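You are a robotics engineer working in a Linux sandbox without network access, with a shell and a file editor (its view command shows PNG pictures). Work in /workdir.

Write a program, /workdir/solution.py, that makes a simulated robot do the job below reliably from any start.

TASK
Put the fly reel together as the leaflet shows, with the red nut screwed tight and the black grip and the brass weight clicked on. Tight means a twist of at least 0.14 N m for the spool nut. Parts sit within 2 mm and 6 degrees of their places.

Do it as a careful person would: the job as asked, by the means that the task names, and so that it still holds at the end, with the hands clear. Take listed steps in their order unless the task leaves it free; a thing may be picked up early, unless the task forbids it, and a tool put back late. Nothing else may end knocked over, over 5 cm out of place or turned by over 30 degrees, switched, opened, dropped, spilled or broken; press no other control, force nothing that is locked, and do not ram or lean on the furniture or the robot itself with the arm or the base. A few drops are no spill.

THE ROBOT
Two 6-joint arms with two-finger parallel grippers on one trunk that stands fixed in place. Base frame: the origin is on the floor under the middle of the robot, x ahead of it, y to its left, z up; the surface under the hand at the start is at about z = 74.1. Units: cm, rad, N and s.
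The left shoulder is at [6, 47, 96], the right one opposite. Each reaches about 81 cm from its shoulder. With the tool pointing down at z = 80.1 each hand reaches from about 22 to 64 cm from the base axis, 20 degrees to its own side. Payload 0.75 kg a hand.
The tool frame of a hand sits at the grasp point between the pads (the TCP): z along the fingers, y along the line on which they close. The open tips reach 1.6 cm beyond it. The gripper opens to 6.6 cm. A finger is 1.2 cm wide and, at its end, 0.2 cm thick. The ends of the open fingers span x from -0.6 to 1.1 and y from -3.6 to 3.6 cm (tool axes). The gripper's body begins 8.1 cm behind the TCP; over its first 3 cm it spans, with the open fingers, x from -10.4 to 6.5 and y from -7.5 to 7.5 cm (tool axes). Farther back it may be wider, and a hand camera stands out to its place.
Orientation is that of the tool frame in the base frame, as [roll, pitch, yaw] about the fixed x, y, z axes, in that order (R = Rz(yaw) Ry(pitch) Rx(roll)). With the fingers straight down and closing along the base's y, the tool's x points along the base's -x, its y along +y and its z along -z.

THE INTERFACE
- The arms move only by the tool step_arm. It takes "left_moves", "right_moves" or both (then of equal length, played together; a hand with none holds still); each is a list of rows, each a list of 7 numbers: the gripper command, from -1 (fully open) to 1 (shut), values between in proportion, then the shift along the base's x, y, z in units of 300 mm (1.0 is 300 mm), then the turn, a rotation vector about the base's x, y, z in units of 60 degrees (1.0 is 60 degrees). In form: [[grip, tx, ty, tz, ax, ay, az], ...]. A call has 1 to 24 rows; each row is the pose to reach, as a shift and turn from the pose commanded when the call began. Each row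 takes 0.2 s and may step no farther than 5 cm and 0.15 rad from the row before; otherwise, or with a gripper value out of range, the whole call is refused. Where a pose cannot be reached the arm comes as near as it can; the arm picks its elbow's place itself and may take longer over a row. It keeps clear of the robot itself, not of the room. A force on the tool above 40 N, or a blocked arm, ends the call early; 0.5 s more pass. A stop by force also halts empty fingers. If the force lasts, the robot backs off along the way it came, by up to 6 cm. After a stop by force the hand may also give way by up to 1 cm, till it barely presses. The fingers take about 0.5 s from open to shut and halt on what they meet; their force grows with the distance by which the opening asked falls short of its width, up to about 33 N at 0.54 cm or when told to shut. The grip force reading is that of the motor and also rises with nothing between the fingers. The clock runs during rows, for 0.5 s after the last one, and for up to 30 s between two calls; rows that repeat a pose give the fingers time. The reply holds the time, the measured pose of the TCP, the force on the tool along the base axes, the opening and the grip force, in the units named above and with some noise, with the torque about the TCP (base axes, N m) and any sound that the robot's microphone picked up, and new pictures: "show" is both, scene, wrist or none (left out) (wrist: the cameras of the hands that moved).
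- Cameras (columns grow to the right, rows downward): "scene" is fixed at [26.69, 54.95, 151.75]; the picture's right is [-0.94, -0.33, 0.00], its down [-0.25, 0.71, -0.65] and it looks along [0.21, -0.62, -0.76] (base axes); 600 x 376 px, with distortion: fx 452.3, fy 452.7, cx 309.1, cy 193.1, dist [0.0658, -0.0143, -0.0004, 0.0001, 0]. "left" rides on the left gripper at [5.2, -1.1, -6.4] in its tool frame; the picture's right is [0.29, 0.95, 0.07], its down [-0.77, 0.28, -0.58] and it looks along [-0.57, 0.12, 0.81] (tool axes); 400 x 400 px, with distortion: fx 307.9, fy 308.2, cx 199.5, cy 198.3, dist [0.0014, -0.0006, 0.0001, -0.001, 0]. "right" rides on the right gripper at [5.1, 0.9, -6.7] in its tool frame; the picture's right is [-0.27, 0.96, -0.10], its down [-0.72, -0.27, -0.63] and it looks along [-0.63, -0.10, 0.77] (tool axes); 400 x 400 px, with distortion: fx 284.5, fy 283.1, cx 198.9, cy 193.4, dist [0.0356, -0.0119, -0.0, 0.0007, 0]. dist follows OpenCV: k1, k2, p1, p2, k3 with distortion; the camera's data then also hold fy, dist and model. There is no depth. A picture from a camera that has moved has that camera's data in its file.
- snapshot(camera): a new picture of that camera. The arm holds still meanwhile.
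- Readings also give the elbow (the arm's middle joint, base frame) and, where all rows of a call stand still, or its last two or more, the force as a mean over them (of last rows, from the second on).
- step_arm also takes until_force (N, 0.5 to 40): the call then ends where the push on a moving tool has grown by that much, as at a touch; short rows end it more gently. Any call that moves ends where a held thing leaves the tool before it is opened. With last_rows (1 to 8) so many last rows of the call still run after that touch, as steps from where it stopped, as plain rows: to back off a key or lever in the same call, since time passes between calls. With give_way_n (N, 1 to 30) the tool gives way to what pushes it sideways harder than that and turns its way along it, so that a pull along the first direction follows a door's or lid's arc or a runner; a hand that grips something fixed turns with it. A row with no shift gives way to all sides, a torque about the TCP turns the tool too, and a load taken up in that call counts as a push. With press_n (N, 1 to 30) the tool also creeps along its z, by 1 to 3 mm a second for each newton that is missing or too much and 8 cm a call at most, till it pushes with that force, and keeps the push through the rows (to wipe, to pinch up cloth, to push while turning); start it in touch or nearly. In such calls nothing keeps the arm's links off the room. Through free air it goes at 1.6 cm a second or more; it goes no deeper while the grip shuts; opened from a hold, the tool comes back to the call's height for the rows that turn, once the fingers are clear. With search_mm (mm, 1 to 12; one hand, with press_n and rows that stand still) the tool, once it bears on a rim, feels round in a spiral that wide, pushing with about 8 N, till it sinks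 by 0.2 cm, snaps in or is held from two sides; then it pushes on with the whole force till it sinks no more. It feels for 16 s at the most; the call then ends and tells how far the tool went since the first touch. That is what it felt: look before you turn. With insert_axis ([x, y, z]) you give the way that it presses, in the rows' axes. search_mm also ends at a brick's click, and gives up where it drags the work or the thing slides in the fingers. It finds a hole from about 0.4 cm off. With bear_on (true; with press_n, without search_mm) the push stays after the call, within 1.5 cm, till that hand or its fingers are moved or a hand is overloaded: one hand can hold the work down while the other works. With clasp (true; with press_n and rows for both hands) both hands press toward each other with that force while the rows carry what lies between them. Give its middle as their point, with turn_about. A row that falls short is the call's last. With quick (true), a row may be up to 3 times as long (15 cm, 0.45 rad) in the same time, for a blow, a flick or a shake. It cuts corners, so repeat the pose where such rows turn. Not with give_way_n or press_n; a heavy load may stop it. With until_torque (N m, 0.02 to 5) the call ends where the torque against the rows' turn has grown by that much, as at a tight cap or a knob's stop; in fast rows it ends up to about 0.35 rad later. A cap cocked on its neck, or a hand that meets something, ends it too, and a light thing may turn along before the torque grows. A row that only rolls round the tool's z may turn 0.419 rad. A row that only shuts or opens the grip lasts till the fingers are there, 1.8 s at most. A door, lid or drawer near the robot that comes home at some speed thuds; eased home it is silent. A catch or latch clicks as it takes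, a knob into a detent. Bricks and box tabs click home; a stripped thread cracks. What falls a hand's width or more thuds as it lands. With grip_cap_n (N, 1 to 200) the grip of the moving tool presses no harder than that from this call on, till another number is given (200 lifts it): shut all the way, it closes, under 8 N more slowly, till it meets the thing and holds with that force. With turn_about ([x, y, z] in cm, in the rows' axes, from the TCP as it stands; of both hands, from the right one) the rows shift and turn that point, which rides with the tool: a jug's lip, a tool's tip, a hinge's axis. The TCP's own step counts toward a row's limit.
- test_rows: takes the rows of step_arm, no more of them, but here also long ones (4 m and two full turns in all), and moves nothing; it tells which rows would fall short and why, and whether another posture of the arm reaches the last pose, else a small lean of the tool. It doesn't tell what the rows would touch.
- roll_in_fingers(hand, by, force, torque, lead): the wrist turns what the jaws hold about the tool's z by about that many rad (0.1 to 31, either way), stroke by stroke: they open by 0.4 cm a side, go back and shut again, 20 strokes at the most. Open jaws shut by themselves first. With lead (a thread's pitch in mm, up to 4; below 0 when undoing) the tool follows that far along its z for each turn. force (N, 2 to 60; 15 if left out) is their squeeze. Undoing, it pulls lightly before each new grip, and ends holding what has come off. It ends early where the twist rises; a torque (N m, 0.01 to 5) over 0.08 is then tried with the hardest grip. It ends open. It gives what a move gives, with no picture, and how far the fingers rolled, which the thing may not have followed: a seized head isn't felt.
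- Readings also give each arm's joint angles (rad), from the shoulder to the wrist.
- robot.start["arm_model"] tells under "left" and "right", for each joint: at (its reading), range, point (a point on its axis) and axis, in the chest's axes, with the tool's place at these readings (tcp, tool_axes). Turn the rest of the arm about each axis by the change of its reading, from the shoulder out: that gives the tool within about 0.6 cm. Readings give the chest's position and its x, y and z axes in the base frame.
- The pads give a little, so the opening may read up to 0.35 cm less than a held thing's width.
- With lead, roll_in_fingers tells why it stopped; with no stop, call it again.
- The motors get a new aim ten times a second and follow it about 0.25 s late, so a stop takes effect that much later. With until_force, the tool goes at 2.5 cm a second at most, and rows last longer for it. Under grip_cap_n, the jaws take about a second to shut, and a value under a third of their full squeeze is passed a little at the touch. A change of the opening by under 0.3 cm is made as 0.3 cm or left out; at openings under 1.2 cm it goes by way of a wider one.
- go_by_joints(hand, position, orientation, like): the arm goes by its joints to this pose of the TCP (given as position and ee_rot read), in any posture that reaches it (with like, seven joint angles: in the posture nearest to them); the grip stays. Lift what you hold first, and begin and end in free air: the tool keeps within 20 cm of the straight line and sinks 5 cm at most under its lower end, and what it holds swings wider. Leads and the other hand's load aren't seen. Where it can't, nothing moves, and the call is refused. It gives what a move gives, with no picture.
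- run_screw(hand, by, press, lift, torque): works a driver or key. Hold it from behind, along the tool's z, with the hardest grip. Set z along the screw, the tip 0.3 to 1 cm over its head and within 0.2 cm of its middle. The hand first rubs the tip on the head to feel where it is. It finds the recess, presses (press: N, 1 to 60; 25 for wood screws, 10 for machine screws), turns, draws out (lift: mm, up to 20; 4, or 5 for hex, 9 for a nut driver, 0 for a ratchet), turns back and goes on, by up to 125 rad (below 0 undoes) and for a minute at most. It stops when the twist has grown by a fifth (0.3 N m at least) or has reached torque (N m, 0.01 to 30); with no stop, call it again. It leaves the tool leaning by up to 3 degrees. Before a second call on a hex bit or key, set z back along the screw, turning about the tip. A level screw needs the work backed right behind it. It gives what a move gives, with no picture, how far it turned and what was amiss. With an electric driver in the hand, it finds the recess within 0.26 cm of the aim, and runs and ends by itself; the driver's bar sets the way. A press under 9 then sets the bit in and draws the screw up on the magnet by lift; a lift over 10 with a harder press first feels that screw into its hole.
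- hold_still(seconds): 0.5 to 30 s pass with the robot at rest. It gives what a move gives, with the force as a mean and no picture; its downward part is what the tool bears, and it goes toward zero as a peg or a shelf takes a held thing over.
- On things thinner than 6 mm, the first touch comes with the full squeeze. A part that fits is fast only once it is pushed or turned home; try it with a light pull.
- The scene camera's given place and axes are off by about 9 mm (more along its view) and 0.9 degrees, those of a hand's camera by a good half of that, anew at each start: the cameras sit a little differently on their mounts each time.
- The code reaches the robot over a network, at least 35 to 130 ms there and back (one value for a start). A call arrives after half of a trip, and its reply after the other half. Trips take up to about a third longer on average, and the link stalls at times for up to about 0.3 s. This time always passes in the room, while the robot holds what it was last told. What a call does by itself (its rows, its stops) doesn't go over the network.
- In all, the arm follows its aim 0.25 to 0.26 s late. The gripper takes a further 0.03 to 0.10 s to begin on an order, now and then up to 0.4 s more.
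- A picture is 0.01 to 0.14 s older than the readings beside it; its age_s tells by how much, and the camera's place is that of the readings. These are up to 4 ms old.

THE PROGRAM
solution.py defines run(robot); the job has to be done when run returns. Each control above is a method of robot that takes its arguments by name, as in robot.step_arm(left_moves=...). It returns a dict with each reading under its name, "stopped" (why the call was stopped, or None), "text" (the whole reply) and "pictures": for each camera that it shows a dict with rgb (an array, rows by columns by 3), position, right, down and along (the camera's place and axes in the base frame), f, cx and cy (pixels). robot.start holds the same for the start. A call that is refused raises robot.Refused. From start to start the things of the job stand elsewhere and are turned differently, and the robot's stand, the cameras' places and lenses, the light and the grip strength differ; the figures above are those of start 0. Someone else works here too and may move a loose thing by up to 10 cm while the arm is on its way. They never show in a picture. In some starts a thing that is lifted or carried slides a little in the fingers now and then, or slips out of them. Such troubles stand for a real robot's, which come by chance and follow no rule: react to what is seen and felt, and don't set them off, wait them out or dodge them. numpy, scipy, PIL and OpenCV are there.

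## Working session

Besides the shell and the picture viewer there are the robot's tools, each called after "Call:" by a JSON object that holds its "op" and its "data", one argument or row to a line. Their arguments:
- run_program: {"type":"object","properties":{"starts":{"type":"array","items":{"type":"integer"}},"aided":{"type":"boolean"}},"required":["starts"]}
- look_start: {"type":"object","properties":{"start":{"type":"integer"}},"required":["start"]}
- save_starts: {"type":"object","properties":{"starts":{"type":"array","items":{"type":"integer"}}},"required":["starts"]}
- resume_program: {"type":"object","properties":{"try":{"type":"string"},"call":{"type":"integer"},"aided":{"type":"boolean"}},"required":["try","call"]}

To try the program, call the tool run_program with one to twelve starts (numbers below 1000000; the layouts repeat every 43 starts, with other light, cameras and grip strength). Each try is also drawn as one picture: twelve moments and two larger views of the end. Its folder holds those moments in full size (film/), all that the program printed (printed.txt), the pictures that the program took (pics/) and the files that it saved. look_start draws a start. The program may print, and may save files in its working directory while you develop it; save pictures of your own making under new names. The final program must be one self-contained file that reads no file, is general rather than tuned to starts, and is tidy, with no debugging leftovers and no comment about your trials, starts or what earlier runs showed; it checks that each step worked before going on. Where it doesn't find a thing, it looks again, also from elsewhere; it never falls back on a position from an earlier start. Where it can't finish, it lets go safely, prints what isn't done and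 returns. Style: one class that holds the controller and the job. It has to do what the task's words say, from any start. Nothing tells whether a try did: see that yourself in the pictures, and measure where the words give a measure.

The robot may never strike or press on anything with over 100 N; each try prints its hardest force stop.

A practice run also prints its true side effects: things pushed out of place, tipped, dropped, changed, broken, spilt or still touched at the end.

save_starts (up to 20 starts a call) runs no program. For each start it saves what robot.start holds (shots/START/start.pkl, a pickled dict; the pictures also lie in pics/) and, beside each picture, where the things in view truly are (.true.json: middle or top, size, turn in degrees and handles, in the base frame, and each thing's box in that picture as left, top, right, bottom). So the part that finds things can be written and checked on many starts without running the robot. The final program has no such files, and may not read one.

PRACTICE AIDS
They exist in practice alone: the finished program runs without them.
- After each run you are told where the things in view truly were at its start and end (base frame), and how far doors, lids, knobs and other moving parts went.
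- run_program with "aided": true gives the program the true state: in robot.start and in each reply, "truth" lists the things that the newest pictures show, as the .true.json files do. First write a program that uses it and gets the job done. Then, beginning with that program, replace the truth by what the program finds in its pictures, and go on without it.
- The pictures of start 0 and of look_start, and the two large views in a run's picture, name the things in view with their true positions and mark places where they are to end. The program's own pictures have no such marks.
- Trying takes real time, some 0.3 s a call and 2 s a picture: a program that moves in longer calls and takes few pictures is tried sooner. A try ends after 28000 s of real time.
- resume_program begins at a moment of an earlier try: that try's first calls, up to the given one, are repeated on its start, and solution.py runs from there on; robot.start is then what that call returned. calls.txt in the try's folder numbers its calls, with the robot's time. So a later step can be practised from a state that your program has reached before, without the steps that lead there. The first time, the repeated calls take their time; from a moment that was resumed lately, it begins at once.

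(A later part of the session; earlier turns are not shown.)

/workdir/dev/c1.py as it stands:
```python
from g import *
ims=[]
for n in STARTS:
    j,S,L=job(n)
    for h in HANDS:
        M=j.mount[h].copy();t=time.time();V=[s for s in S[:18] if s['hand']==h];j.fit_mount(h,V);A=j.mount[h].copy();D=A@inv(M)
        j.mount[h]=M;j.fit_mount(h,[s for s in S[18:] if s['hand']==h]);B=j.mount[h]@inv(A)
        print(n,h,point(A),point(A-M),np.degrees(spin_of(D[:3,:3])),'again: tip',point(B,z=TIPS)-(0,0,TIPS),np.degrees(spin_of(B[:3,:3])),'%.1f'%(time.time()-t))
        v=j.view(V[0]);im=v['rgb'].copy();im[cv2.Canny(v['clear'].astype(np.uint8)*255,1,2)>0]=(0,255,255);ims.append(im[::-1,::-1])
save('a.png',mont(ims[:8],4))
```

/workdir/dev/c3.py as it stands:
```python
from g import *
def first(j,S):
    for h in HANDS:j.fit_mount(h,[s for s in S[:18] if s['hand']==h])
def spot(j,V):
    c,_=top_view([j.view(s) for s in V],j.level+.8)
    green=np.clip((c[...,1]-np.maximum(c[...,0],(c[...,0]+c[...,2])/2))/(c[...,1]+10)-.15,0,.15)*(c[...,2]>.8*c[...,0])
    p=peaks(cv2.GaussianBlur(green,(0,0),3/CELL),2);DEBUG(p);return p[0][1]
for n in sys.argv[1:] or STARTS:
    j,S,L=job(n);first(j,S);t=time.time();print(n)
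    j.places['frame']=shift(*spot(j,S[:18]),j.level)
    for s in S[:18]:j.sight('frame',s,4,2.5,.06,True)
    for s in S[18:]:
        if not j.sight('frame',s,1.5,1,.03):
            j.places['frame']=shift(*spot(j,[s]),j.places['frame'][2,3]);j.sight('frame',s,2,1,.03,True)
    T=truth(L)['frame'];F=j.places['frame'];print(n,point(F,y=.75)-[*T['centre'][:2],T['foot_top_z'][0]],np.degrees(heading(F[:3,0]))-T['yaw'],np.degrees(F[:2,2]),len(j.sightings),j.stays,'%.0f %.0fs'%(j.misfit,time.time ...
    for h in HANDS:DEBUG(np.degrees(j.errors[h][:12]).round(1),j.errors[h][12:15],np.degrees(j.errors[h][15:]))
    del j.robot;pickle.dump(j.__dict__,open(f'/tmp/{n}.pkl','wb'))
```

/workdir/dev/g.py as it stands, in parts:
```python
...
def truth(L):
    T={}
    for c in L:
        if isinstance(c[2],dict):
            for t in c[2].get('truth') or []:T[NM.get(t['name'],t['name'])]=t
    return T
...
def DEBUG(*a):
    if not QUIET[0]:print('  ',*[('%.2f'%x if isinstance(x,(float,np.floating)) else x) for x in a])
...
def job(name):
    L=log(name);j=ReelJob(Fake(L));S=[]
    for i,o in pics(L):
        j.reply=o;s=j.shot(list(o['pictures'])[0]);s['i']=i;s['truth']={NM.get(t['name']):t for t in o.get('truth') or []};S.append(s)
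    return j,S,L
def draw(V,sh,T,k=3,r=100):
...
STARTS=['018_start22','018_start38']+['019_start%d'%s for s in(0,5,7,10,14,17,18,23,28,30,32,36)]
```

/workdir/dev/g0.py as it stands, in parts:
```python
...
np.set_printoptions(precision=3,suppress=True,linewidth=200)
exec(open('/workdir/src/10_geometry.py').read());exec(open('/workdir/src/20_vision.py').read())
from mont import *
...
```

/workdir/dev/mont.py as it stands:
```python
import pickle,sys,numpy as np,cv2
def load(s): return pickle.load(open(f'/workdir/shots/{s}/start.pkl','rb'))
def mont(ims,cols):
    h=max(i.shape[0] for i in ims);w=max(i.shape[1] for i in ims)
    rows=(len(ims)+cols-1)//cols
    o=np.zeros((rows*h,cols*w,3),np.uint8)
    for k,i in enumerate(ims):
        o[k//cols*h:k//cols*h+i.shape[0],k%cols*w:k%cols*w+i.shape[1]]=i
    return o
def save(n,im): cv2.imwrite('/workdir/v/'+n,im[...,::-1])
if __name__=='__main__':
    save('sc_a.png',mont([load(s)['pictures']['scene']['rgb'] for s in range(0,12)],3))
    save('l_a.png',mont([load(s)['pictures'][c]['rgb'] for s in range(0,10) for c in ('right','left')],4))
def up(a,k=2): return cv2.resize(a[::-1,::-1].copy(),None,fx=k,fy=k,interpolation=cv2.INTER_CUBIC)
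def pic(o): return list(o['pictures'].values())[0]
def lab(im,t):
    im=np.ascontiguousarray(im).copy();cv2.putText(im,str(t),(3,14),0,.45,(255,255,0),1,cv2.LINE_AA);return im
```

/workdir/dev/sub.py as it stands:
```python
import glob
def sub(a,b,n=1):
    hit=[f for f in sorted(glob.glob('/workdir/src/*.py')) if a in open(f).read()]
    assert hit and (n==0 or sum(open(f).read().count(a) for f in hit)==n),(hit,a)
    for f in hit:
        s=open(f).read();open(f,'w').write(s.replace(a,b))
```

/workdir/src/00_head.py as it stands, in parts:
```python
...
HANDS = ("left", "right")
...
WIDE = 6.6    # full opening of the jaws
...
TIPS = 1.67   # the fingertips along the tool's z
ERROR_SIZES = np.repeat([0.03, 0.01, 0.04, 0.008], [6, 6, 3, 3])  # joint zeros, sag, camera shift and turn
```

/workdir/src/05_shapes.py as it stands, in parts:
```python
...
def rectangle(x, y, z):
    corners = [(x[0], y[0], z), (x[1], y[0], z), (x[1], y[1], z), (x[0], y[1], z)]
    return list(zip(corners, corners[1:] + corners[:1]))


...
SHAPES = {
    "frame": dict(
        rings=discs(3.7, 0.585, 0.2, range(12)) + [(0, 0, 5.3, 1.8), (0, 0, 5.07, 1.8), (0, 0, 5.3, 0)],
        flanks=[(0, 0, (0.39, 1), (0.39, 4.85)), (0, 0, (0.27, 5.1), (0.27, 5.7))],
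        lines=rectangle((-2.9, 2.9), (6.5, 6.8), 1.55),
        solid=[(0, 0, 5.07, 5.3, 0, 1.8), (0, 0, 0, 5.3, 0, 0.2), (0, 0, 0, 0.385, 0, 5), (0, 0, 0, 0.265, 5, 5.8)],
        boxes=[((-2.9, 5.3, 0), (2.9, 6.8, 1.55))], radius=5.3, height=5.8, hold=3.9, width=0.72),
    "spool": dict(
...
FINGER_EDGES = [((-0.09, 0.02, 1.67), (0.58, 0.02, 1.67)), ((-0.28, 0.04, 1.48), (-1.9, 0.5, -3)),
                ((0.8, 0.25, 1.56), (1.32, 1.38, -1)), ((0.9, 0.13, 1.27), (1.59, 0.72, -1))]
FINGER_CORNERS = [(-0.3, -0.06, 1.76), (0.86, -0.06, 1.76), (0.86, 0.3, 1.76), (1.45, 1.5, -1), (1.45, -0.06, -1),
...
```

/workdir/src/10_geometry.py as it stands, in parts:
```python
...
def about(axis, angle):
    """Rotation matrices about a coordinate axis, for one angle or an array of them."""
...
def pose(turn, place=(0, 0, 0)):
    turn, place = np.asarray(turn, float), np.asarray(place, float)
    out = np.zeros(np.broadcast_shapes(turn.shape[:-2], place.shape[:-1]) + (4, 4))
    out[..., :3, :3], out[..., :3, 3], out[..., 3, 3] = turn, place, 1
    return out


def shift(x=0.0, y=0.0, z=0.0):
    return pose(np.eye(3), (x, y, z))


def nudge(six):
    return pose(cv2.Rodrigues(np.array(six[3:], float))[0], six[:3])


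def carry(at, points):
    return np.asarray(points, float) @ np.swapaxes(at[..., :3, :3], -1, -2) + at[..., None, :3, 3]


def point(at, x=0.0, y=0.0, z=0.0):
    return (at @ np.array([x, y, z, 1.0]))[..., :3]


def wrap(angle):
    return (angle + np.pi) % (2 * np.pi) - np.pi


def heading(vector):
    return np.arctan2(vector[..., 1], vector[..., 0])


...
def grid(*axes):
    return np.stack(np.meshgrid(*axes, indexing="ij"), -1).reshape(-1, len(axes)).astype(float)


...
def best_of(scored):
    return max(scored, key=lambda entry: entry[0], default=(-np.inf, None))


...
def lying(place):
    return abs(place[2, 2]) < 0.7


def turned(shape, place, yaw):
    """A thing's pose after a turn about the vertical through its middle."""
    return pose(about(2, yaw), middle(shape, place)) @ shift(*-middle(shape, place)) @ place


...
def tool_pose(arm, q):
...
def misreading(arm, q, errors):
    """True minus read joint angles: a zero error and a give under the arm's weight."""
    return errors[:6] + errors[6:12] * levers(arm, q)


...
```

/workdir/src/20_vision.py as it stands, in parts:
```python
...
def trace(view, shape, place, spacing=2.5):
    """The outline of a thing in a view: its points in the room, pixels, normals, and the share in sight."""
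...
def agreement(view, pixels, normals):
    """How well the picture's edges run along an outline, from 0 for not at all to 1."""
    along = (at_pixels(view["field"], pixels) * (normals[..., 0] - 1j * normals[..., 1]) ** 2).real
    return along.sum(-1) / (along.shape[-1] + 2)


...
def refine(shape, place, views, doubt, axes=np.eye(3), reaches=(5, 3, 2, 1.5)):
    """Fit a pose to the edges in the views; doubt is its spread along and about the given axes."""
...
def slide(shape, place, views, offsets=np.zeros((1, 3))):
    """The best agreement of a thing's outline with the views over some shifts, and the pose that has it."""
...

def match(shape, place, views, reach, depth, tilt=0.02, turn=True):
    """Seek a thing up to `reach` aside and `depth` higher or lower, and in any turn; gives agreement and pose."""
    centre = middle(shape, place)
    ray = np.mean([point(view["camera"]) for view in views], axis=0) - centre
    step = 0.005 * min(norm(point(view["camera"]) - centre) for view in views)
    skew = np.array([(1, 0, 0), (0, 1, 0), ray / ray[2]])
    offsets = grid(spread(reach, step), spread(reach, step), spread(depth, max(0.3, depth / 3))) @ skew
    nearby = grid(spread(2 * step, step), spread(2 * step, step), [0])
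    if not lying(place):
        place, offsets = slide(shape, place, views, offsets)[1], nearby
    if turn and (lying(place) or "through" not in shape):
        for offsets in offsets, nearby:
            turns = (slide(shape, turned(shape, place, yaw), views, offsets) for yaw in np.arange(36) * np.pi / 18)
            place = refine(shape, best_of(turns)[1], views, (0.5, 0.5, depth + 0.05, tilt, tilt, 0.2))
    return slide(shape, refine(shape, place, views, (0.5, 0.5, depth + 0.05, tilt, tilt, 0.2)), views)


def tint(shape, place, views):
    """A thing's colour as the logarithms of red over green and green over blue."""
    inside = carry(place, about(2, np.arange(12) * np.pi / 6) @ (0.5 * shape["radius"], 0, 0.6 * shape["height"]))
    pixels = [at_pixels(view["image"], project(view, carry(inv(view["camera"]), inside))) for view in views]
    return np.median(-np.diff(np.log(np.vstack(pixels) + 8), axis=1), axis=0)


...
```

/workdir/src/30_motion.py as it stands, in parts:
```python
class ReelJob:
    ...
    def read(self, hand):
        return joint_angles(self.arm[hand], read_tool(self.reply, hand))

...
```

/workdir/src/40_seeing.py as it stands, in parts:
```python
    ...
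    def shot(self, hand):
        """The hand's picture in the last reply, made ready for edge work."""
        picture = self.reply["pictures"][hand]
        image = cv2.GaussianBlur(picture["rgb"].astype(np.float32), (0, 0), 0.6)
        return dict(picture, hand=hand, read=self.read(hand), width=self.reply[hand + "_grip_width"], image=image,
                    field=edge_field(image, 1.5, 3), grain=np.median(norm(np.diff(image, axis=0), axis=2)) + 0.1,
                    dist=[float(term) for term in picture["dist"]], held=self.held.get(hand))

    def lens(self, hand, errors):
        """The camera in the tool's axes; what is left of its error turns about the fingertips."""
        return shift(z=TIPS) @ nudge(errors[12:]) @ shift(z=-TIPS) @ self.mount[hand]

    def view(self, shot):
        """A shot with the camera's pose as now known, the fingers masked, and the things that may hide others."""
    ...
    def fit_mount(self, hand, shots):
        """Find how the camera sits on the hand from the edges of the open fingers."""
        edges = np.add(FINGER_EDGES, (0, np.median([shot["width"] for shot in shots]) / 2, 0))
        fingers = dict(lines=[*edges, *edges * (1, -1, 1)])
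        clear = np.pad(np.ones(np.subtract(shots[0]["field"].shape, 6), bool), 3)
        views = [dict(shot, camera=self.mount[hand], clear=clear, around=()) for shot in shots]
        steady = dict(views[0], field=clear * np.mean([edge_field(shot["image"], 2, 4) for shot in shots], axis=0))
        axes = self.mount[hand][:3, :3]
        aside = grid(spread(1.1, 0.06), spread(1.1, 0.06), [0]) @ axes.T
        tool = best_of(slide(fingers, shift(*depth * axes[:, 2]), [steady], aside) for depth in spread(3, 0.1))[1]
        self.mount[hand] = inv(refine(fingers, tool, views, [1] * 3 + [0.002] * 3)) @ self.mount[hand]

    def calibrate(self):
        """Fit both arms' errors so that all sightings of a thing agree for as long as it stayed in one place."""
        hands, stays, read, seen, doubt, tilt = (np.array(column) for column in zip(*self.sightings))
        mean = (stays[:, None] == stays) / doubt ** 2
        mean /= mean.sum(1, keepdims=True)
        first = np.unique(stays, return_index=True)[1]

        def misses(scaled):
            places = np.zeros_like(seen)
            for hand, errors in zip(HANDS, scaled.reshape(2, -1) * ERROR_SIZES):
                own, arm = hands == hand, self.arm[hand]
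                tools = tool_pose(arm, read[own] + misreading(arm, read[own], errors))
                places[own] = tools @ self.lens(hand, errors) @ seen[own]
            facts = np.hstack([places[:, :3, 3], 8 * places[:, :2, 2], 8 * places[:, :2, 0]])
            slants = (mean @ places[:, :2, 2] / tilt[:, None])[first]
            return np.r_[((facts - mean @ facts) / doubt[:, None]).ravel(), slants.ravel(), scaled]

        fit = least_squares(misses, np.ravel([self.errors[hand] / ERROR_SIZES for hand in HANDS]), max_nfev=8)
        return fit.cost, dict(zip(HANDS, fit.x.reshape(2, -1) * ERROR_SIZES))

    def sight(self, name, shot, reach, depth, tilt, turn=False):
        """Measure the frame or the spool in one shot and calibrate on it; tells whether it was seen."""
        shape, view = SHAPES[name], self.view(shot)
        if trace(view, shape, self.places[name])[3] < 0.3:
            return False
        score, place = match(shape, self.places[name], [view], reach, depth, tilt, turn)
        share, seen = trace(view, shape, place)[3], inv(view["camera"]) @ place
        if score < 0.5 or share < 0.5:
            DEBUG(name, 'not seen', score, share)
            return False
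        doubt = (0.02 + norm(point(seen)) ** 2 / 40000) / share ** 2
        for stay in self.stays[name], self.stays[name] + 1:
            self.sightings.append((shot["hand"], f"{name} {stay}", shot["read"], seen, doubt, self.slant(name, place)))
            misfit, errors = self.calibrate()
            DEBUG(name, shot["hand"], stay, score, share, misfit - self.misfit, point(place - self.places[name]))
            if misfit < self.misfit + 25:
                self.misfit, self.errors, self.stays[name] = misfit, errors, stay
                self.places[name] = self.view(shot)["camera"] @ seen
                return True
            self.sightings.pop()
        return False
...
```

```bash
cd /workdir/dev && python3 - <<'EOF'
from sub import *
sub('''((0.8, 0.25, 1.56), (1.32, 1.38, -1)), ((0.9, 0.13, 1.27), (1.59, 0.72, -1))]''','''((0.8, 0.25, 1.56), (1.32, 1.38, -1))]
FINGER_FACETS = [((0.08, 0.26, -0.2), (-0.95, 0.54, -3)), ((0.13, 0.26, -0.2), (0.32, 0.61, -2)),
                 ((0.68, 0.39, 1), (1.18, 0.89, -2))]''')
sub('''        edges = np.add(FINGER_EDGES, (0, np.median([shot["width"] for shot in shots]) / 2, 0))
        fingers = dict(lines=[*edges, *edges * (1, -1, 1)])
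''','''        fingers, faceted = (dict(lines=[np.add(edge, (0, WIDE / 2, 0)) * (1, side, 1) for edge in edges for side in (-1, 1)])
                            for edges in (FINGER_EDGES, FINGER_EDGES + FINGER_FACETS))
''')
sub('best_of(slide(fingers,','best_of(slide(faceted,')
sub('''            facts = np.hstack([places[:, :3, 3], 8 * places[:, :2, 2], 8 * places[:, :2, 0]])
''','''            phase = 12 * heading(places[:, :, 0])
            facts = np.c_[places[:, :3, 3], 8 * places[:, :2, 2], 0.6 * np.cos(phase), 0.6 * np.sin(phase)]
''')
EOF
python3 c1.py | cut -c1-120 | awk '{print $1,$2,$(NF-8),$(NF-7),$(NF-6),$(NF-5),$(NF-4),$(NF-3),$(NF-2)}' | grep -E '0\.[1-9]|0\.0[3-9].*\] \[' | head; python3 c3.py 019_start5 | tail -14
cat > c5.py <<'EOF'
from g import *
n='019_start5';j,S,L=job(n);j.__dict__.update(pickle.load(open(f'/tmp/{n}.pkl','rb')))
V=[j.view(s) for s in S[22:]];sc,F=match(SHAPES['frame'],j.places['frame'],V,.2,.1);print(sc,np.degrees(heading(F[:3,0])))
sh=dict(lines=rectangle((-2.9, 2.9), (6.5, 6.8), 1.55)+rectangle((-.9,.9),(5.3,6.5),1.3))
save('a.png',mont(draw([dict(v,around=()) for v in V],sh,F,3,130)[:10],5))
EOF
python3 c5.py
```

```text
018_start22 left -0.22] again: tip [-0. 0. -0.] [-0.03
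018_start22 right -0.36] again: tip [-0. 0. 0.] [0.01
018_start38 right 0.04] again: tip [-0. 0. 0.01] [0.01
019_start5 left 0.07] again: tip [-0. 0. 0.] [-0.01
019_start7 right -0.15 0.33] again: tip [-0. 0. 0.01]
019_start10 right -0.41] again: tip [-0. 0. -0.] [-0.
019_start17 left -0.03] again: tip [-0. 0. -0.] [-0.
019_start17 right 0.14] again: tip [-0. 0. 0.] [-0.
019_start18 left -0.27] again: tip [-0. 0. 0.] [-0.01
019_start30 right -0.19] again: tip [-0. 0. 0.] [0.02
   frame right 1 0.73 1.00 1.46 [-0.06 -0.06 -0.06]
   frame right 1 0.67 1.00 0.58 [ 0.01 -0.01 -0.03]
   frame right 1 0.73 1.00 1.97 [-0.04 -0.03  0.02]
   frame left 1 0.70 0.98 1.44 [ 0.21 -0.18 -0.06]
   frame left 1 0.71 0.98 1.36 [-0.06 -0.12  0.17]
   frame left 1 0.68 0.91 5.93 [ 0.12  0.15 -0.24]
   frame left 1 0.65 1.00 0.79 [-0.1   0.01 -0.  ]
   frame left 1 0.62 1.00 1.25 [-0.06 -0.04  0.03]
   frame left 1 0.68 0.79 1.22 [ 0.12  0.08 -0.01]
   frame left 1 0.55 0.92 13.15 [-0.26 -0.25 -0.04]
   frame left 1 0.73 0.96 1.53 [0.19 0.12 0.05]
019_start5 [-1.08  0.51  0.12] 149.5412472590115 [-0.26  0.06] 22 {'frame': 1, 'spool': 0} 46 6s
   [ 1.  -0.5 -0.9 -3.7 -0.4  1.8  0.   0.1  0.7  0.6 -0.1 -0. ] [ 0.02 -0.01 -0.03] [0.   0.01 0.13]
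   [-1.  -0.4  0.9  1.8 -1.  -1.  -0.   0.1 -0.2 -0.1  0.1 -0. ] [ 0.01 -0.02  0.01] [-0.19  0.39 -0.07]
0.7280441977022144 -96.65699724433392
```

View /workdir/v/a.png

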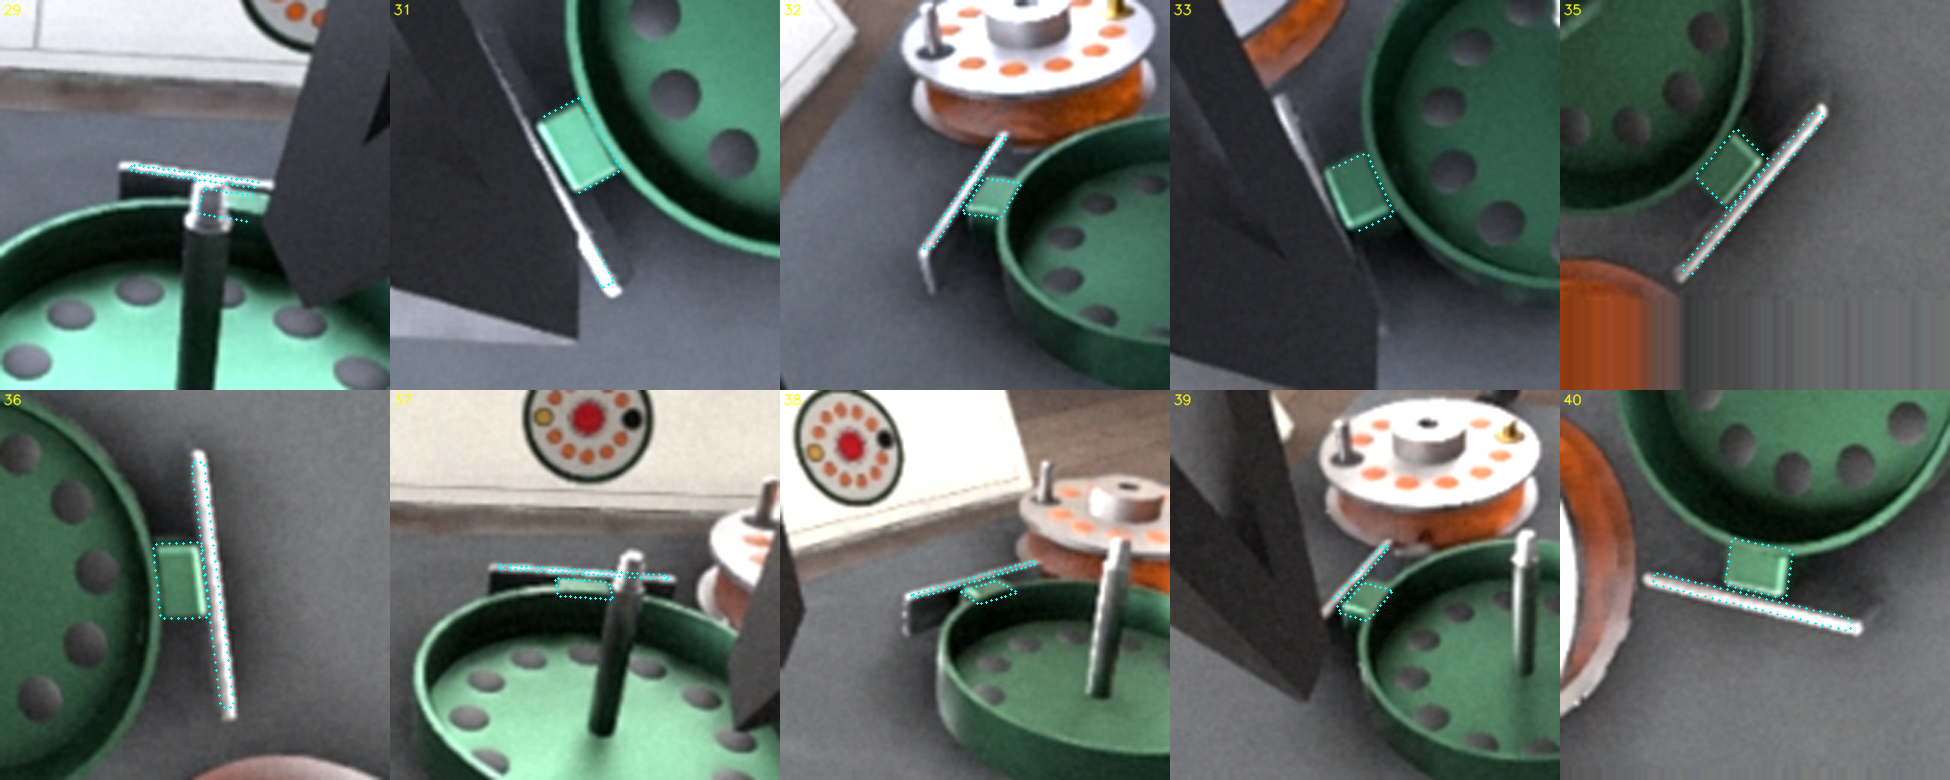

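```bash
cd /workdir/dev && python3 - <<'EOF'
from sub import *
sub('lines=rectangle((-2.9, 2.9), (6.5, 6.8), 1.55),','lines=rectangle((-3, 3), (6.5, 6.8), 1.55) + rectangle((-0.85, 0.85), (5.3, 6.5), 1.35)[1::2],')
sub('((-2.9, 5.3, 0), (2.9, 6.8, 1.55))','((-3, 5.3, 0), (3, 6.8, 1.55))')
s=open('/workdir/src/20_vision.py').read()
a=s.index('    if not lying(place):\n        place, offsets');b=s.index('def tint(')
s=s[:a]+'''    doubt = (0.5, 0.5, depth + 0.05, tilt, tilt, 0.2)
    if not lying(place):
        place, offsets = slide(shape, place, views, offsets)[1], nearby
    if lying(place) or turn:
        span, twins = (np.pi, 2) if lying(place) else (np.pi / 6, 12)
        place = best_of(slide(shape, turned(shape, place, yaw), views, offsets) for yaw in np.arange(0, span, 0.175))[1]
        place = refine(shape, place, views, doubt)
        twins = [turned(shape, place, span * i) for i in range(twins)]
        if lying(place):
            twins[1] = refine(shape, twins[1], views, doubt)
        place = max(twins, key=lambda twin: evidence(shape, twin, views))
    return slide(shape, refine(shape, place, views, doubt), views)


def evidence(shape, place, views):
    """How much more of a thing's outline the views show than chance would."""
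    traces = [(view, *trace(view, shape, place)[1:]) for view in views]
    return sum(share * (agreement(view, pixels, normals) - 0.2) for view, pixels, normals, share in traces)


'''+s[b:]
s=s.replace('tilt=0.02, turn=True','tilt=0.02, turn=False')
open('/workdir/src/20_vision.py','w').write(s)
EOF
python3 - <<'EOF'
s=open('c3.py').read()
s=s.replace("for n in sys.argv","QUIET[0]=len(sys.argv)<2\nfor n in sys.argv").replace(";print(n)\n","\n")
s=s.replace("    T=truth(L)['frame']","    j.places['frame']=match(SHAPES['frame'],j.places['frame'],[j.view(s) for s in S[-4:]],.2,.1,turn=True)[1]\n    T=truth(L)['frame']")
open('c3.py','w').write(s)
EOF
python3 c3.py
```

```text
018_start22 [-0.19  0.13 -0.  ] -0.28717978679628686 [-0.4   0.16] 20 {'frame': 0, 'spool': 0} 36 5s
018_start38 [-0.17 -0.07  0.6 ] -0.2999078671785895 [-0.57  0.32] 22 {'frame': 1, 'spool': 0} 41 5s
019_start0 [0.41 0.45 0.25] 0.34488814703904325 [-0.03  0.46] 22 {'frame': 0, 'spool': 0} 45 5s
019_start5 [0.21 0.04 0.2 ] -0.4745770905392135 [-0.41 -0.51] 22 {'frame': 1, 'spool': 0} 29 5s
019_start7 [ 0.13 -0.27  0.43] -0.5927160409930963 [-0.51  0.42] 23 {'frame': 1, 'spool': 0} 24 5s
019_start10 [0.39 0.02 0.1 ] -0.5006822274500564 [-0.14  0.43] 19 {'frame': 0, 'spool': 0} 18 4s
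019_start14 [0.1  0.18 0.5 ] 0.24239876941733485 [-0.31  0.27] 21 {'frame': 0, 'spool': 0} 67 5s
019_start17 [ 0.03 -0.71 -0.18] -1.7163405897505726 [-0.01  0.39] 19 {'frame': 4, 'spool': 0} 143 5s
019_start18 [-0.12 -0.15  0.16] -0.7329019345605872 [-0.23 -0.06] 21 {'frame': 1, 'spool': 0} 85 5s
019_start23 [-0.49  0.03  0.16] 0.032261714810104536 [0.11 0.06] 20 {'frame': 0, 'spool': 0} 27 5s
019_start28 [ 0.76 -0.18  0.54] -0.2461048632166154 [-0.6  0.7] 20 {'frame': 0, 'spool': 0} 41 5s
019_start30 [ 0.23 -0.27  0.12] -0.8116689738227052 [-0.25  0.04] 21 {'frame': 0, 'spool': 0} 68 4s
019_start32 [-0.68 -0.01  0.37] 0.4985839605494533 [-0.09 -0.23] 19 {'frame': 0, 'spool': 0} 23 5s
019_start36 [0.44 0.   0.4 ] -0.5021753746532056 [0.03 1.58] 16 {'frame': 1, 'spool': 0} 44 6s
```

```bash
cd /workdir/dev && python3 c3.py 019_start17 019_start36 | cut -c1-150; cat > c6.py <<'EOF'
from g import *
D=[]
for n in STARTS:
    d=pickle.load(open(f'/tmp/{n}.pkl','rb'));moved=n[-2:] in('t5','t7','36')
    for h in HANDS:
        s=[x for x in d['sightings'] if x[0]==h]
        D.append((n,h,d['arm'][h],d['mount'][h],np.array([x[1] if moved else '' for x in s]),np.array([x[2] for x in s]),np.array([x[3] for x in s]),np.array([x[4] for x in s])))
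def fit(d,model,sig,ms=(.04,.008)):
    n,h,arm,M,st,q,seen,doubt=d;mean=(st[:,None]==st)/doubt**2;mean/=mean.sum(1,keepdims=True);sig=np.r_[[ms[0]]*3,[ms[1]]*3,sig]
    def res(x,full=0):
        e=x*sig;P=model(arm,q,e[6:])@shift(z=TIPS)@nudge(e[:6])@shift(z=-TIPS)@M@seen;ph=12*heading(P[:,:,0]);ph=wrap(ph-ph[-1])/12
        f=np.c_[P[:,:3,3],8*P[:,:2,2],8*ph];r=f-mean@f
        return r if full else np.r_[(r/doubt[:,None]).ravel(),(mean@P[:,:2,2])[0]/.002,x]
    f=least_squares(res,np.zeros(len(sig)));return f.cost,f.x*sig,res(f.x,1)
base=lambda a,q,e:tool_pose(a,q+misreading(a,q,e));SB=[.03]*6+[.01]*6
if __name__=='__main__':
    R=[fit(d,base,SB) for d in D];print(np.array([r[0] for r in R]).round());print(np.degrees([r[1][6:] for r in R]).mean(0),'\n',np.degrees([r[1][6:] for r in R]).std(0))
    print(np.mean([r[1][:6]*[1,1,1,57,57,57] for r in R],0),np.std([r[1][:6]*[1,1,1,57,57,57] for r in R],0))
    for i in np.argsort([-r[0] for r in R])[:3]:print(D[i][:2],'\n',np.c_[R[i][2],D[i][7],D[i][5]])
EOF
python3 c6.py
```

```text
   [(np.float64(0.04279325335921442), array([34.75,  3.62])), (np.float64(0.0006020927227602425), array([55.62,  5.38]))]
   frame left 0 0.59 1.00 4.90 [ 0.65  0.09 -2.93]
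   frame left 0 0.76 0.94 162.07 [-0.59  0.53  1.67]
   frame left 1 0.76 0.94 3.44 [-0.59  0.53  1.67]
   frame left 1 0.71 0.53 14.73 [-0.12  0.68 -0.91]
   frame not seen 0.22 1.00
   frame not seen 0.27 0.88
   frame not seen 0.08 0.83
   [(np.float64(0.07194968637369929), array([36.12,  1.88])), (np.float64(0.0), array([69.5 , 49.88]))]
   frame right 1 0.82 0.99 3.44 [ 0.01 -0.3  -0.71]
   frame right 1 0.83 1.00 7.67 [-1.5   0.38  0.26]
   frame right 1 0.72 1.00 1.83 [0.24 0.12 0.16]
   frame right 1 0.80 0.98 1.06 [ 0.02 -0.05 -0.02]
   frame right 1 0.73 1.00 0.23 [ 0.01 -0.    0.01]
   frame right 1 0.72 1.00 0.49 [-0.03  0.01 -0.05]
   frame right 1 0.83 1.00 1.14 [0.01 0.01 0.02]
   frame right 1 0.81 0.99 0.25 [-0.01 -0.01  0.02]
   frame left 1 0.82 0.98 72.53 [-0.8  -0.46  0.53]
   frame left 2 0.82 0.98 3.83 [-0.8  -0.46  0.53]
   frame left 2 0.82 1.00 18.84 [-0.6  -0.25  0.44]
   frame left 2 0.73 1.00 23.39 [ 0.03 -0.17  0.28]
   frame left 2 0.74 1.00 36.28 [ 0.05 -0.79  0.39]
   frame left 3 0.74 1.00 3.26 [ 0.05 -0.79  0.39]
   frame left 3 0.79 1.00 28.95 [ 0.63  0.27 -0.41]
   frame left 4 0.79 1.00 4.93 [ 0.63  0.27 -0.41]
   frame left 4 0.74 1.00 10.27 [-0.1   0.21  0.12]
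   frame left 4 0.81 0.99 23.00 [-0.8  -0.24  0.01]
   frame left 4 0.82 1.00 16.38 [-0.01  0.33 -0.17]
019_start17 [ 0.03 -0.71 -0.18] -1.7163405897505726 [-0.01  0.39] 19 {'frame': 4, 'spool': 0} 143 6s
   [-1.4  2.2 -1.3  1.6 -1.2  0.7 -0.  -0.4 -0.3 -0.3  0.4  0. ] [ 0.06 -0.02  0.06] [-0.11 -0.56  0.05]
   [ 1.3  0.8 -0.2 -4.3 -0.4  4.7  0.   0.1  0.1  0.5 -0.   0. ] [ 0.01  0.02 -0.04] [-0.11  0.29  0.34]
   [(np.float64(0.08329079813793593), array([31.25, -3.75])), (np.float64(0.005658902651448344), array([ 52.38, -11.62]))]
   frame left 0 0.76 0.82 0.16 [-0.18  1.12 -1.56]
   frame left 0 0.79 0.59 7.02 [-0.11 -0.05  0.73]
   frame right 0 0.78 1.00 1.24 [-0.95 -1.48  1.25]
   frame right 0 0.78 0.76 0.21 [ 0.02 -0.   -0.09]
   frame not seen 0.72 0.47
   frame right 0 0.79 0.99 1.04 [-0.08 -0.11 -0.04]
   frame right 0 0.77 1.00 1.35 [-0.    0.01 -0.02]
   frame right 0 0.79 0.96 1.48 [0.05 0.04 0.11]
   frame right 0 0.81 1.00 1.25 [-0.01  0.01  0.02]
   frame right 0 0.76 1.00 1.37 [ 0.01 -0.04 -0.04]
   frame right 0 0.80 0.99 3.44 [-0.03  0.01  0.01]
   frame right 0 0.75 0.98 1.13 [0.05 0.01 0.01]
   frame right 0 0.79 0.98 1.14 [-0.04 -0.03  0.01]
   frame left 0 0.78 1.00 6.79 [ 0.85 -0.16  0.29]
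   frame left 0 0.78 0.99 6.09 [-0.08  0.04  0.2 ]
   frame left 0 0.78 0.98 10.28 [-0.11 -0.37  0.26]
   frame not seen 0.10 1.00
   [(np.float64(0.05668516196228865), array([27.38,  1.75])), (np.float64(0.0040375288014779425), array([ 54.25, -10.5 ]))]
   frame not seen 0.80 0.46
   frame not seen 0.28 0.36
   [(np.float64(0.03391848664727119), array([26.75,  0.  ])), (np.float64(1.6775506392414164e-05), array([53.  , -6.88]))]
   frame not seen 0.18 0.48
   frame not seen 0.09 0.57
   [(np.float64(0.05608039947495805), array([26.  ,  0.88])), (np.float64(0.0020699359646833794), array([53.25, -8.12]))]
   frame not seen 0.28 0.47
   frame not seen 0.16 0.66
   [(np.float64(0.027067571771576343), array([30.  ,  4.88])), (np.float64(0.0), array([72.75, 49.88]))]
   frame not seen 0.37 0.58
   frame not seen 0.07 0.87
   [(np.float64(0.09749435175950286), array([25.62,  3.62])), (np.float64(0.0), array([71.  , 49.88]))]
   frame left 0 0.74 0.99 15408.22 [ 0.09 -0.07 -0.11]
   frame left 1 0.74 0.99 0.12 [ 0.09 -0.07 -0.11]
019_start36 [0.44 0.   0.4 ] -0.5021753746532056 [0.03 1.58] 16 {'frame': 1, 'spool': 0} 44 7s
   [-1.5 -0.1 -0.5  3.5 -1.  -1.4  0.   0.1 -0.3  0.9  0.3  0. ] [ 0.01 -0.   -0.02] [ 0.29  0.1  -0.1 ]
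   [ 0.4 -0.4 -0.3 -0.6 -1.3 -0.8 -0.   0.1  0.1  0.1 -0.1  0. ] [-0.01 -0.03  0.02] [-0.03  0.08 -0.06]
[  24.   12.  395.   39.   12.   34.   26.   10.   15.   21.    6.   16.   46.   30. 1543.   10.   19.   70.   14.   12.   19.   37.   11.   61.    8.   14.   46.   25.]
[ 0.    0.27 -0.13  0.1  -0.18  0.01  0.   -0.02 -0.04  0.13  0.04  0.  ] 
 [0.   0.46 0.46 2.38 1.07 1.92 0.   0.16 0.48 0.21 0.21 0.  ]
[ 0.02  0.01  0.   -0.04  0.09  0.  ] [0.05 0.03 0.01 0.16 0.31 0.14]
('019_start17', 'left') 
 [[ 0.56 -0.05 -2.09  0.48 -0.13 -1.69  0.06 -1.13  0.44  1.25 -0.13  1.52 -1.11]
 [ 0.13  0.09 -0.07  0.56  0.31  0.09  0.05 -0.89  0.81  0.61 -0.12  1.82 -0.91]
 [ 0.44  0.09 -0.02 -0.21  0.05  0.05  0.18 -0.68  0.33  1.42 -0.1   1.5  -0.67]
 [ 0.04 -0.07  0.16  0.04 -0.07  0.1   0.03 -0.96  0.62  1.24 -0.07  1.14 -2.69]
 [-0.12 -0.03  0.13  0.05 -0.15  0.05  0.03 -0.91  0.26  2.02 -0.46  0.3  -2.51]
 [-0.12 -0.01  0.07 -0.17 -0.02  0.08  0.03 -1.28  1.02  0.64  0.4   1.68 -2.03]
 [-0.04 -0.06  0.13 -0.16  0.07  0.07  0.03 -1.19  0.33  1.92  0.52  0.59 -1.08]
 [ 0.02  0.02  0.12 -0.17  0.1   0.08  0.03 -0.97  0.61  1.25 -0.    1.28  0.03]
 [-0.09  0.05  0.04 -0.03  0.11  0.04  0.03 -0.76  0.34  1.89 -0.52  0.63  1.13]
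 [ 0.02  0.03  0.1  -0.04 -0.09  0.08  0.03 -1.03  0.26  2.03  0.3   0.26  2.74]
 [ 0.01  0.03  0.06  0.05 -0.07  0.08  0.03 -0.97  0.83  0.86 -0.    1.45  2.82]]
('018_start38', 'left') 
 [[-0.04 -0.01 -0.02  0.11  0.06  1.75  0.06 -1.14  0.52  1.12 -0.13  1.56 -1.13]
 [ 0.04 -0.03  0.04 -0.01 -0.   -0.06  0.05 -1.    0.7   0.83  0.    1.62 -1.  ]
 [ 0.02  0.   -0.04 -0.07 -0.   -0.05  0.04 -0.86  0.82  0.65  0.09  1.55 -0.61]
 [-0.01  0.   -0.01 -0.    0.01 -0.06  0.03 -0.7   0.58  1.44 -0.22  0.55 -2.8 ]
 [-0.01  0.01  0.01  0.04 -0.   -0.08  0.03 -0.52  0.91  0.82 -0.58  1.19 -1.86]
 [-0.01  0.   -0.02  0.04 -0.01 -0.03  0.03 -1.1   1.02  0.69  0.6   1.33 -1.47]
 [ 0.01 -0.   -0.02 -0.03 -0.01 -0.04  0.03 -0.8   0.7   1.13  0.02  1.01 -0.05]
 [-0.    0.02 -0.   -0.01  0.   -0.03  0.03 -0.69  0.5   1.68 -0.45  0.42  0.68]
 [-0.02 -0.02  0.02  0.   -0.01 -0.08  0.03 -0.45  0.85  1.03 -0.63  1.16  1.53]
 [-0.01 -0.01  0.04  0.   -0.   -0.05  0.04 -0.8   0.94  0.62  0.12  1.3   2.72]
 [ 0.02  0.01  0.02 -0.02  0.01 -0.05  0.04 -0.79  0.56  1.46  0.17  0.53  2.87]]
('019_start18', 'right') 
 [[-0.   -0.05 -0.01  0.04  0.02 -0.    0.06  1.12  0.43  1.28  0.13  1.51  1.11]
 [-0.04 -0.02 -0.03 -0.04  0.02  0.02  0.05  0.89  0.77  0.69  0.12  1.78  0.91]
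 [ 0.06  0.05  0.01  0.01  0.01  0.02  0.13  0.87  0.81  0.66 -0.12  1.56  0.86]
 [ 0.    0.05 -0.08 -0.58 -0.43  0.05  0.07  0.68  0.32  1.44  0.1   1.5   0.66]
 [-0.01 -0.   -0.13  0.11 -0.06  0.05  0.1   0.93  0.01  1.86  0.12  1.35  0.9 ]
 [-0.    0.   -0.01  0.03  0.02  0.01  0.03  0.71  0.91  0.74  0.05  1.63 -2.82]
 [-0.01 -0.01  0.02 -0.04  0.04 -0.01  0.03  0.95  0.22  2.08 -0.79  0.44 -1.92]
 [-0.01  0.01 -0.02  0.02  0.01 -0.04  0.03  0.5   0.25  2.05  0.57  0.58 -1.19]
 [ 0.02  0.    0.01 -0.01  0.04 -0.    0.03  0.74  0.48  1.49 -0.    1.17 -0.  ]
 [ 0.03  0.01 -0.01  0.03  0.01 -0.    0.03  0.98  0.23  2.08 -0.57  0.57  1.18]
 [ 0.01 -0.02  0.02  0.04  0.02  0.01  0.03  0.58  0.21  2.11  0.82  0.43  1.89]
 [-0.01  0.01  0.01  0.05 -0.02 -0.01  0.04  1.03  1.03  0.64 -0.34  1.76  2.27]
 [-0.    0.02  0.02  0.03 -0.04  0.    0.03  0.75  0.49  1.47  0.06  1.05  2.73]]
```

```bash
cd /workdir/dev && python3 - <<'EOF'
from sub import *
sub('ERROR_SIZES = np.repeat([0.03, 0.01, 0.04, 0.008], [6, 6, 3, 3])  # joint zeros, sag, camera shift and turn','''ERROR_SIZES = np.r_[0.022, 0.014, 0.016, 0.045, 0.025, 0.04,  # joint zeros, then sag, camera shift, camera turn
                    [0.01] * 6, [0.04] * 3, [0.008] * 3]''')
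s=open('/workdir/src/40_seeing.py').read()
s=s[:s.index('    def calibrate(')]+'''    def calibrate(self):
        """Fit both arms' errors so that all sightings of a thing agree for as long as it stayed in one place."""
        hands, stays, read, seen, doubt = (np.array(column) for column in zip(*self.sightings))
        mean = (stays[:, None] == stays) / doubt ** 2
        mean /= mean.sum(1, keepdims=True)
        first = np.unique(stays, return_index=True)[1]

        def places(scaled):
            out = np.zeros_like(seen)
            for hand, errors in zip(HANDS, scaled.reshape(2, -1) * ERROR_SIZES):
                own, arm = hands == hand, self.arm[hand]
                tools = tool_pose(arm, read[own] + misreading(arm, read[own], errors))
                out[own] = tools @ self.lens(hand, errors) @ seen[own]
            return out

        def misses(scaled):
            found = places(scaled)
            phase = 12 * heading(found[:, :, 0])
            facts = np.c_[point(found), 8 * found[:, :2, 2], 0.6 * np.cos(phase), 0.6 * np.sin(phase)]
            off = np.r_[((facts - mean @ facts) / doubt[:, None]).ravel(), (mean[first] @ found[:, :2, 2] / slants).ravel()]
            return np.r_[off / (1 + (off / 3) ** 2) ** 0.3, scaled]

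        start = np.ravel([self.errors[hand] / ERROR_SIZES for hand in HANDS])
        slants = np.c_[[0.002 if self.even(spot, 5.5) else 0.015 for spot in point(places(start)[first])]]
        fit = least_squares(misses, start, max_nfev=12)
        return fit.cost, dict(zip(HANDS, fit.x.reshape(2, -1) * ERROR_SIZES))

    def sight(self, name, shot, guess, reach, tilt=0.02, turn=False):
        """Measure the frame or the spool in one shot and calibrate on it; tells whether it was seen."""
        shape, view = SHAPES[name], self.view(shot)
        if trace(view, shape, guess)[3] < 0.4:
            return False
        leans = tilt * grid(*[(-1, 1)] * 2) if tilt > 0.03 else ()
        guesses = [guess] + [guess @ nudge((0, 0, 0, *lean, 0)) for lean in leans]
        place = best_of(match(shape, guess, [view], reach, reach, tilt, turn) for guess in guesses)[1]
        score, place = match(shape, place, [view], 0.1, 0.3, 0.05, turn)
        share, seen = trace(view, shape, place)[3], inv(view["camera"]) @ place
        if score < 0.5 or share < 0.5:
            DEBUG(name, 'not seen', score, share)
            return False
        doubt = (0.02 + norm(point(seen)) ** 2 / 40000) / share ** 2
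        self.sightings.append([shot["hand"], f"{name} {self.stays[name]}", shot["read"], seen, doubt])
        misfit, errors = self.calibrate()
        DEBUG(name, shot["hand"], self.stays[name], score, share, misfit - self.misfit, point(place - self.places.get(name, place)))
        if misfit > self.misfit + 25 and norm(point(place - self.places.get(name, place))) > 0.8:
            self.stays[name] += 1
            self.sightings[-1][1] = f"{name} {self.stays[name]}"
            misfit, errors = self.calibrate()
        self.misfit, self.errors = misfit, errors
        self.places[name] = self.view(shot)["camera"] @ seen
        return True

    def inside_mat(self, spots):
        """How far points lie within the mat's edge."""
        return ((13, 27) - np.abs(carry(inv(self.places["mat"]), spots)[..., :2])).min(-1)

    def even(self, spot, radius):
        """Whether a thing of some radius lies level at a spot, not across the mat's edge."""
        return "mat" in self.places and not -radius < self.inside_mat(spot)[0] < radius / 3

'''
open('/workdir/src/40_seeing.py','w').write(s)
s=open('c3.py').read()
s=s[:s.index("    j.places['frame']=shift(*spot(j,S[:18])")]+'''    p0=spot(j,S[:18]);T=truth(L)['mat'];j.places['mat']=pose(about(2,np.radians(T['yaw']+90)),T['centre'])
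    for s in S:
        j.level=j.places['frame'][2,3] if 'frame' in j.places else j.level
        if s['i']<23 and trace(j.view(s),SHAPES['frame'],shift(*p0,j.level))[3]<.6:continue
        j.sight('frame',s,shift(*spot(j,[s]),j.level),2.4,.05,True)
'''+s[s.index("    j.places['frame']=match"):]
open('c3.py','w').write(s)
EOF
python3 c3.py; python3 c6.py | head -4
```

```text
018_start22 [-0.22  0.14 -0.02] -0.3086598151318043 [-0.38  0.14] 20 {'frame': 0, 'spool': 0} 36 28s
018_start38 [-0.23  0.04  0.51] -0.23459166883139915 [-0.46  0.25] 22 {'frame': 0, 'spool': 0} 49 26s
019_start0 [0.59 0.69 1.19] 0.27560046385261217 [-0.36  0.68] 21 {'frame': 5, 'spool': 0} 214 28s
019_start5 [0.16 0.   0.1 ] -0.513683242776267 [-0.17 -0.74] 22 {'frame': 1, 'spool': 0} 73 26s
019_start7 [-0.51 -1.23 -2.11] -86.1166226402575 [4.22 0.05] 21 {'frame': 2, 'spool': 0} 66 25s
019_start10 [0.36 0.05 0.11] -0.49881566401661814 [-0.12  0.42] 19 {'frame': 0, 'spool': 0} 21 23s
019_start14 [0.08 0.26 0.41] 0.28508259934609725 [-0.18  0.14] 20 {'frame': 0, 'spool': 0} 67 26s
019_start17 [ 0.44 -0.23  0.47] -0.8216760480993486 [-0.18  0.37] 19 {'frame': 4, 'spool': 0} 183 25s
019_start18 [-0.16 -0.14  0.18] -0.5327379556824923 [-0.09 -0.07] 20 {'frame': 0, 'spool': 0} 38 24s
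019_start23 [-0.26  0.09 -1.15] -0.34858527515912385 [ 0.24 -0.3 ] 19 {'frame': 6, 'spool': 0} 217 25s
019_start28 [ 0.72 -0.11  0.44] -0.24774350173254334 [-0.55  0.58] 20 {'frame': 0, 'spool': 0} 44 26s
019_start30 [ 0.13 -0.21  0.24] -0.6228836269525289 [-0.12 -0.1 ] 21 {'frame': 0, 'spool': 0} 101 27s
019_start32 [-0.72 -0.05  0.33] 0.5815505888864863 [ 0.03 -0.24] 18 {'frame': 0, 'spool': 0} 25 22s
019_start36 [0.46 0.01 0.34] -0.8202035567986172 [-0.25  1.23] 15 {'frame': 1, 'spool': 0} 38 25s
[  27.   13.   12.   45. 1548. 1475.  127.   11.   12.   32.    8.   17.   50.   35. 3115. 2933.   13.   56.   14. 4046.   19.   36.   17.  304.   14.   13.   23.   27.]
[ 0.   -0.23 -0.31  0.09 -0.09  0.08 -0.    0.13  0.29  0.28  0.03  0.  ] 
 [0.   1.57 1.88 2.43 1.03 2.06 0.   1.   1.95 0.53 0.28 0.  ]
[ 0.02  0.01  0.   -0.02  0.15  0.01] [0.05 0.03 0.04 0.17 0.25 0.15]
```

```bash
cd /workdir/dev && python3 c3.py 019_start0 | grep -v float64 | cut -c1-100; cat > c7.py <<'EOF'
from g import *
n=sys.argv[1];j,S,L=job(n);j.__dict__.update(pickle.load(open(f'/tmp/{n}.pkl','rb')));ims=[]
for x in j.sightings:
    s=[s for s in S if np.allclose(s['read'],x[2])][0];v=j.view(s);P=v['camera']@x[3];ims.append((slide(SHAPES['frame'],P,[v])[0],draw([v],SHAPES['frame'],P,2,230)[0]))
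ims.sort(key=lambda a:a[0]);save('a.png',mont([i[1] for i in ims[:4]],4))
EOF
python3 c7.py 019_start0
```

```text
   frame left 0 0.72 1.00 0.02 [0. 0. 0.]
   frame left 0 0.54 1.00 103.99 [ 0.18 -0.59 -2.17]
   frame right 1 0.70 1.00 13.45 [ 0.47 -0.75  1.3 ]
   frame right 1 0.79 0.84 5.13 [0.02 1.11 1.16]
   frame right 1 0.76 0.70 2.28 [0.2  0.05 0.03]
   frame right 1 0.83 0.99 -2.96 [-0.31 -0.1   0.17]
   frame right 1 0.84 0.98 -3.89 [-0.17 -0.04 -0.27]
   frame right 1 0.79 1.00 -1.13 [-0.03 -0.09 -0.12]
   frame right 1 0.81 1.00 -0.73 [-0.06  0.01  0.04]
   frame right 1 0.80 1.00 -0.06 [-0.01 -0.08 -0.05]
   frame right 1 0.51 1.00 209.94 [-0.3  -0.41 -1.28]
   frame right 2 0.82 1.00 112.17 [0.24 0.43 1.34]
   frame right 3 0.84 1.00 -0.77 [ 0.06 -0.07 -0.02]
   frame left 3 0.74 1.00 88.59 [-1.06 -2.82  2.41]
   frame left 4 0.74 1.00 42.04 [-0.32 -0.74 -0.48]
   frame left 5 0.85 0.96 15.91 [0.2  0.07 0.57]
   frame left 5 0.71 1.00 16.61 [0.7  0.01 0.57]
   frame left 5 0.83 1.00 3.94 [-0.09 -0.01  0.02]
   frame left 5 0.85 1.00 4.04 [ 0.01  0.09 -0.05]
   frame left 5 0.84 1.00 5.20 [ 0.08 -0.02 -0.12]
   frame left 5 0.85 1.00 3.24 [ 0.05 -0.06  0.19]
019_start0 [0.59 0.69 1.19] 0.27560046385261217 [-0.36  0.68] 21 {'frame': 5, 'spool': 0} 214 29s
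   [ 0.6 -1.5  0.5  0.9 -0.2  2.7 -0.   0.4  0.2  0.  -0.4 -0. ] [ 0.04  0.02 -0.05] [0.03 0.34 0.11
   [ 0.2  2.  -1.2  1.1 -2.2  2.7 -0.  -0.3 -0.2 -0.4  0.4 -0. ] [-0.02  0.03  0.05] [0.   0.22 0.11
```

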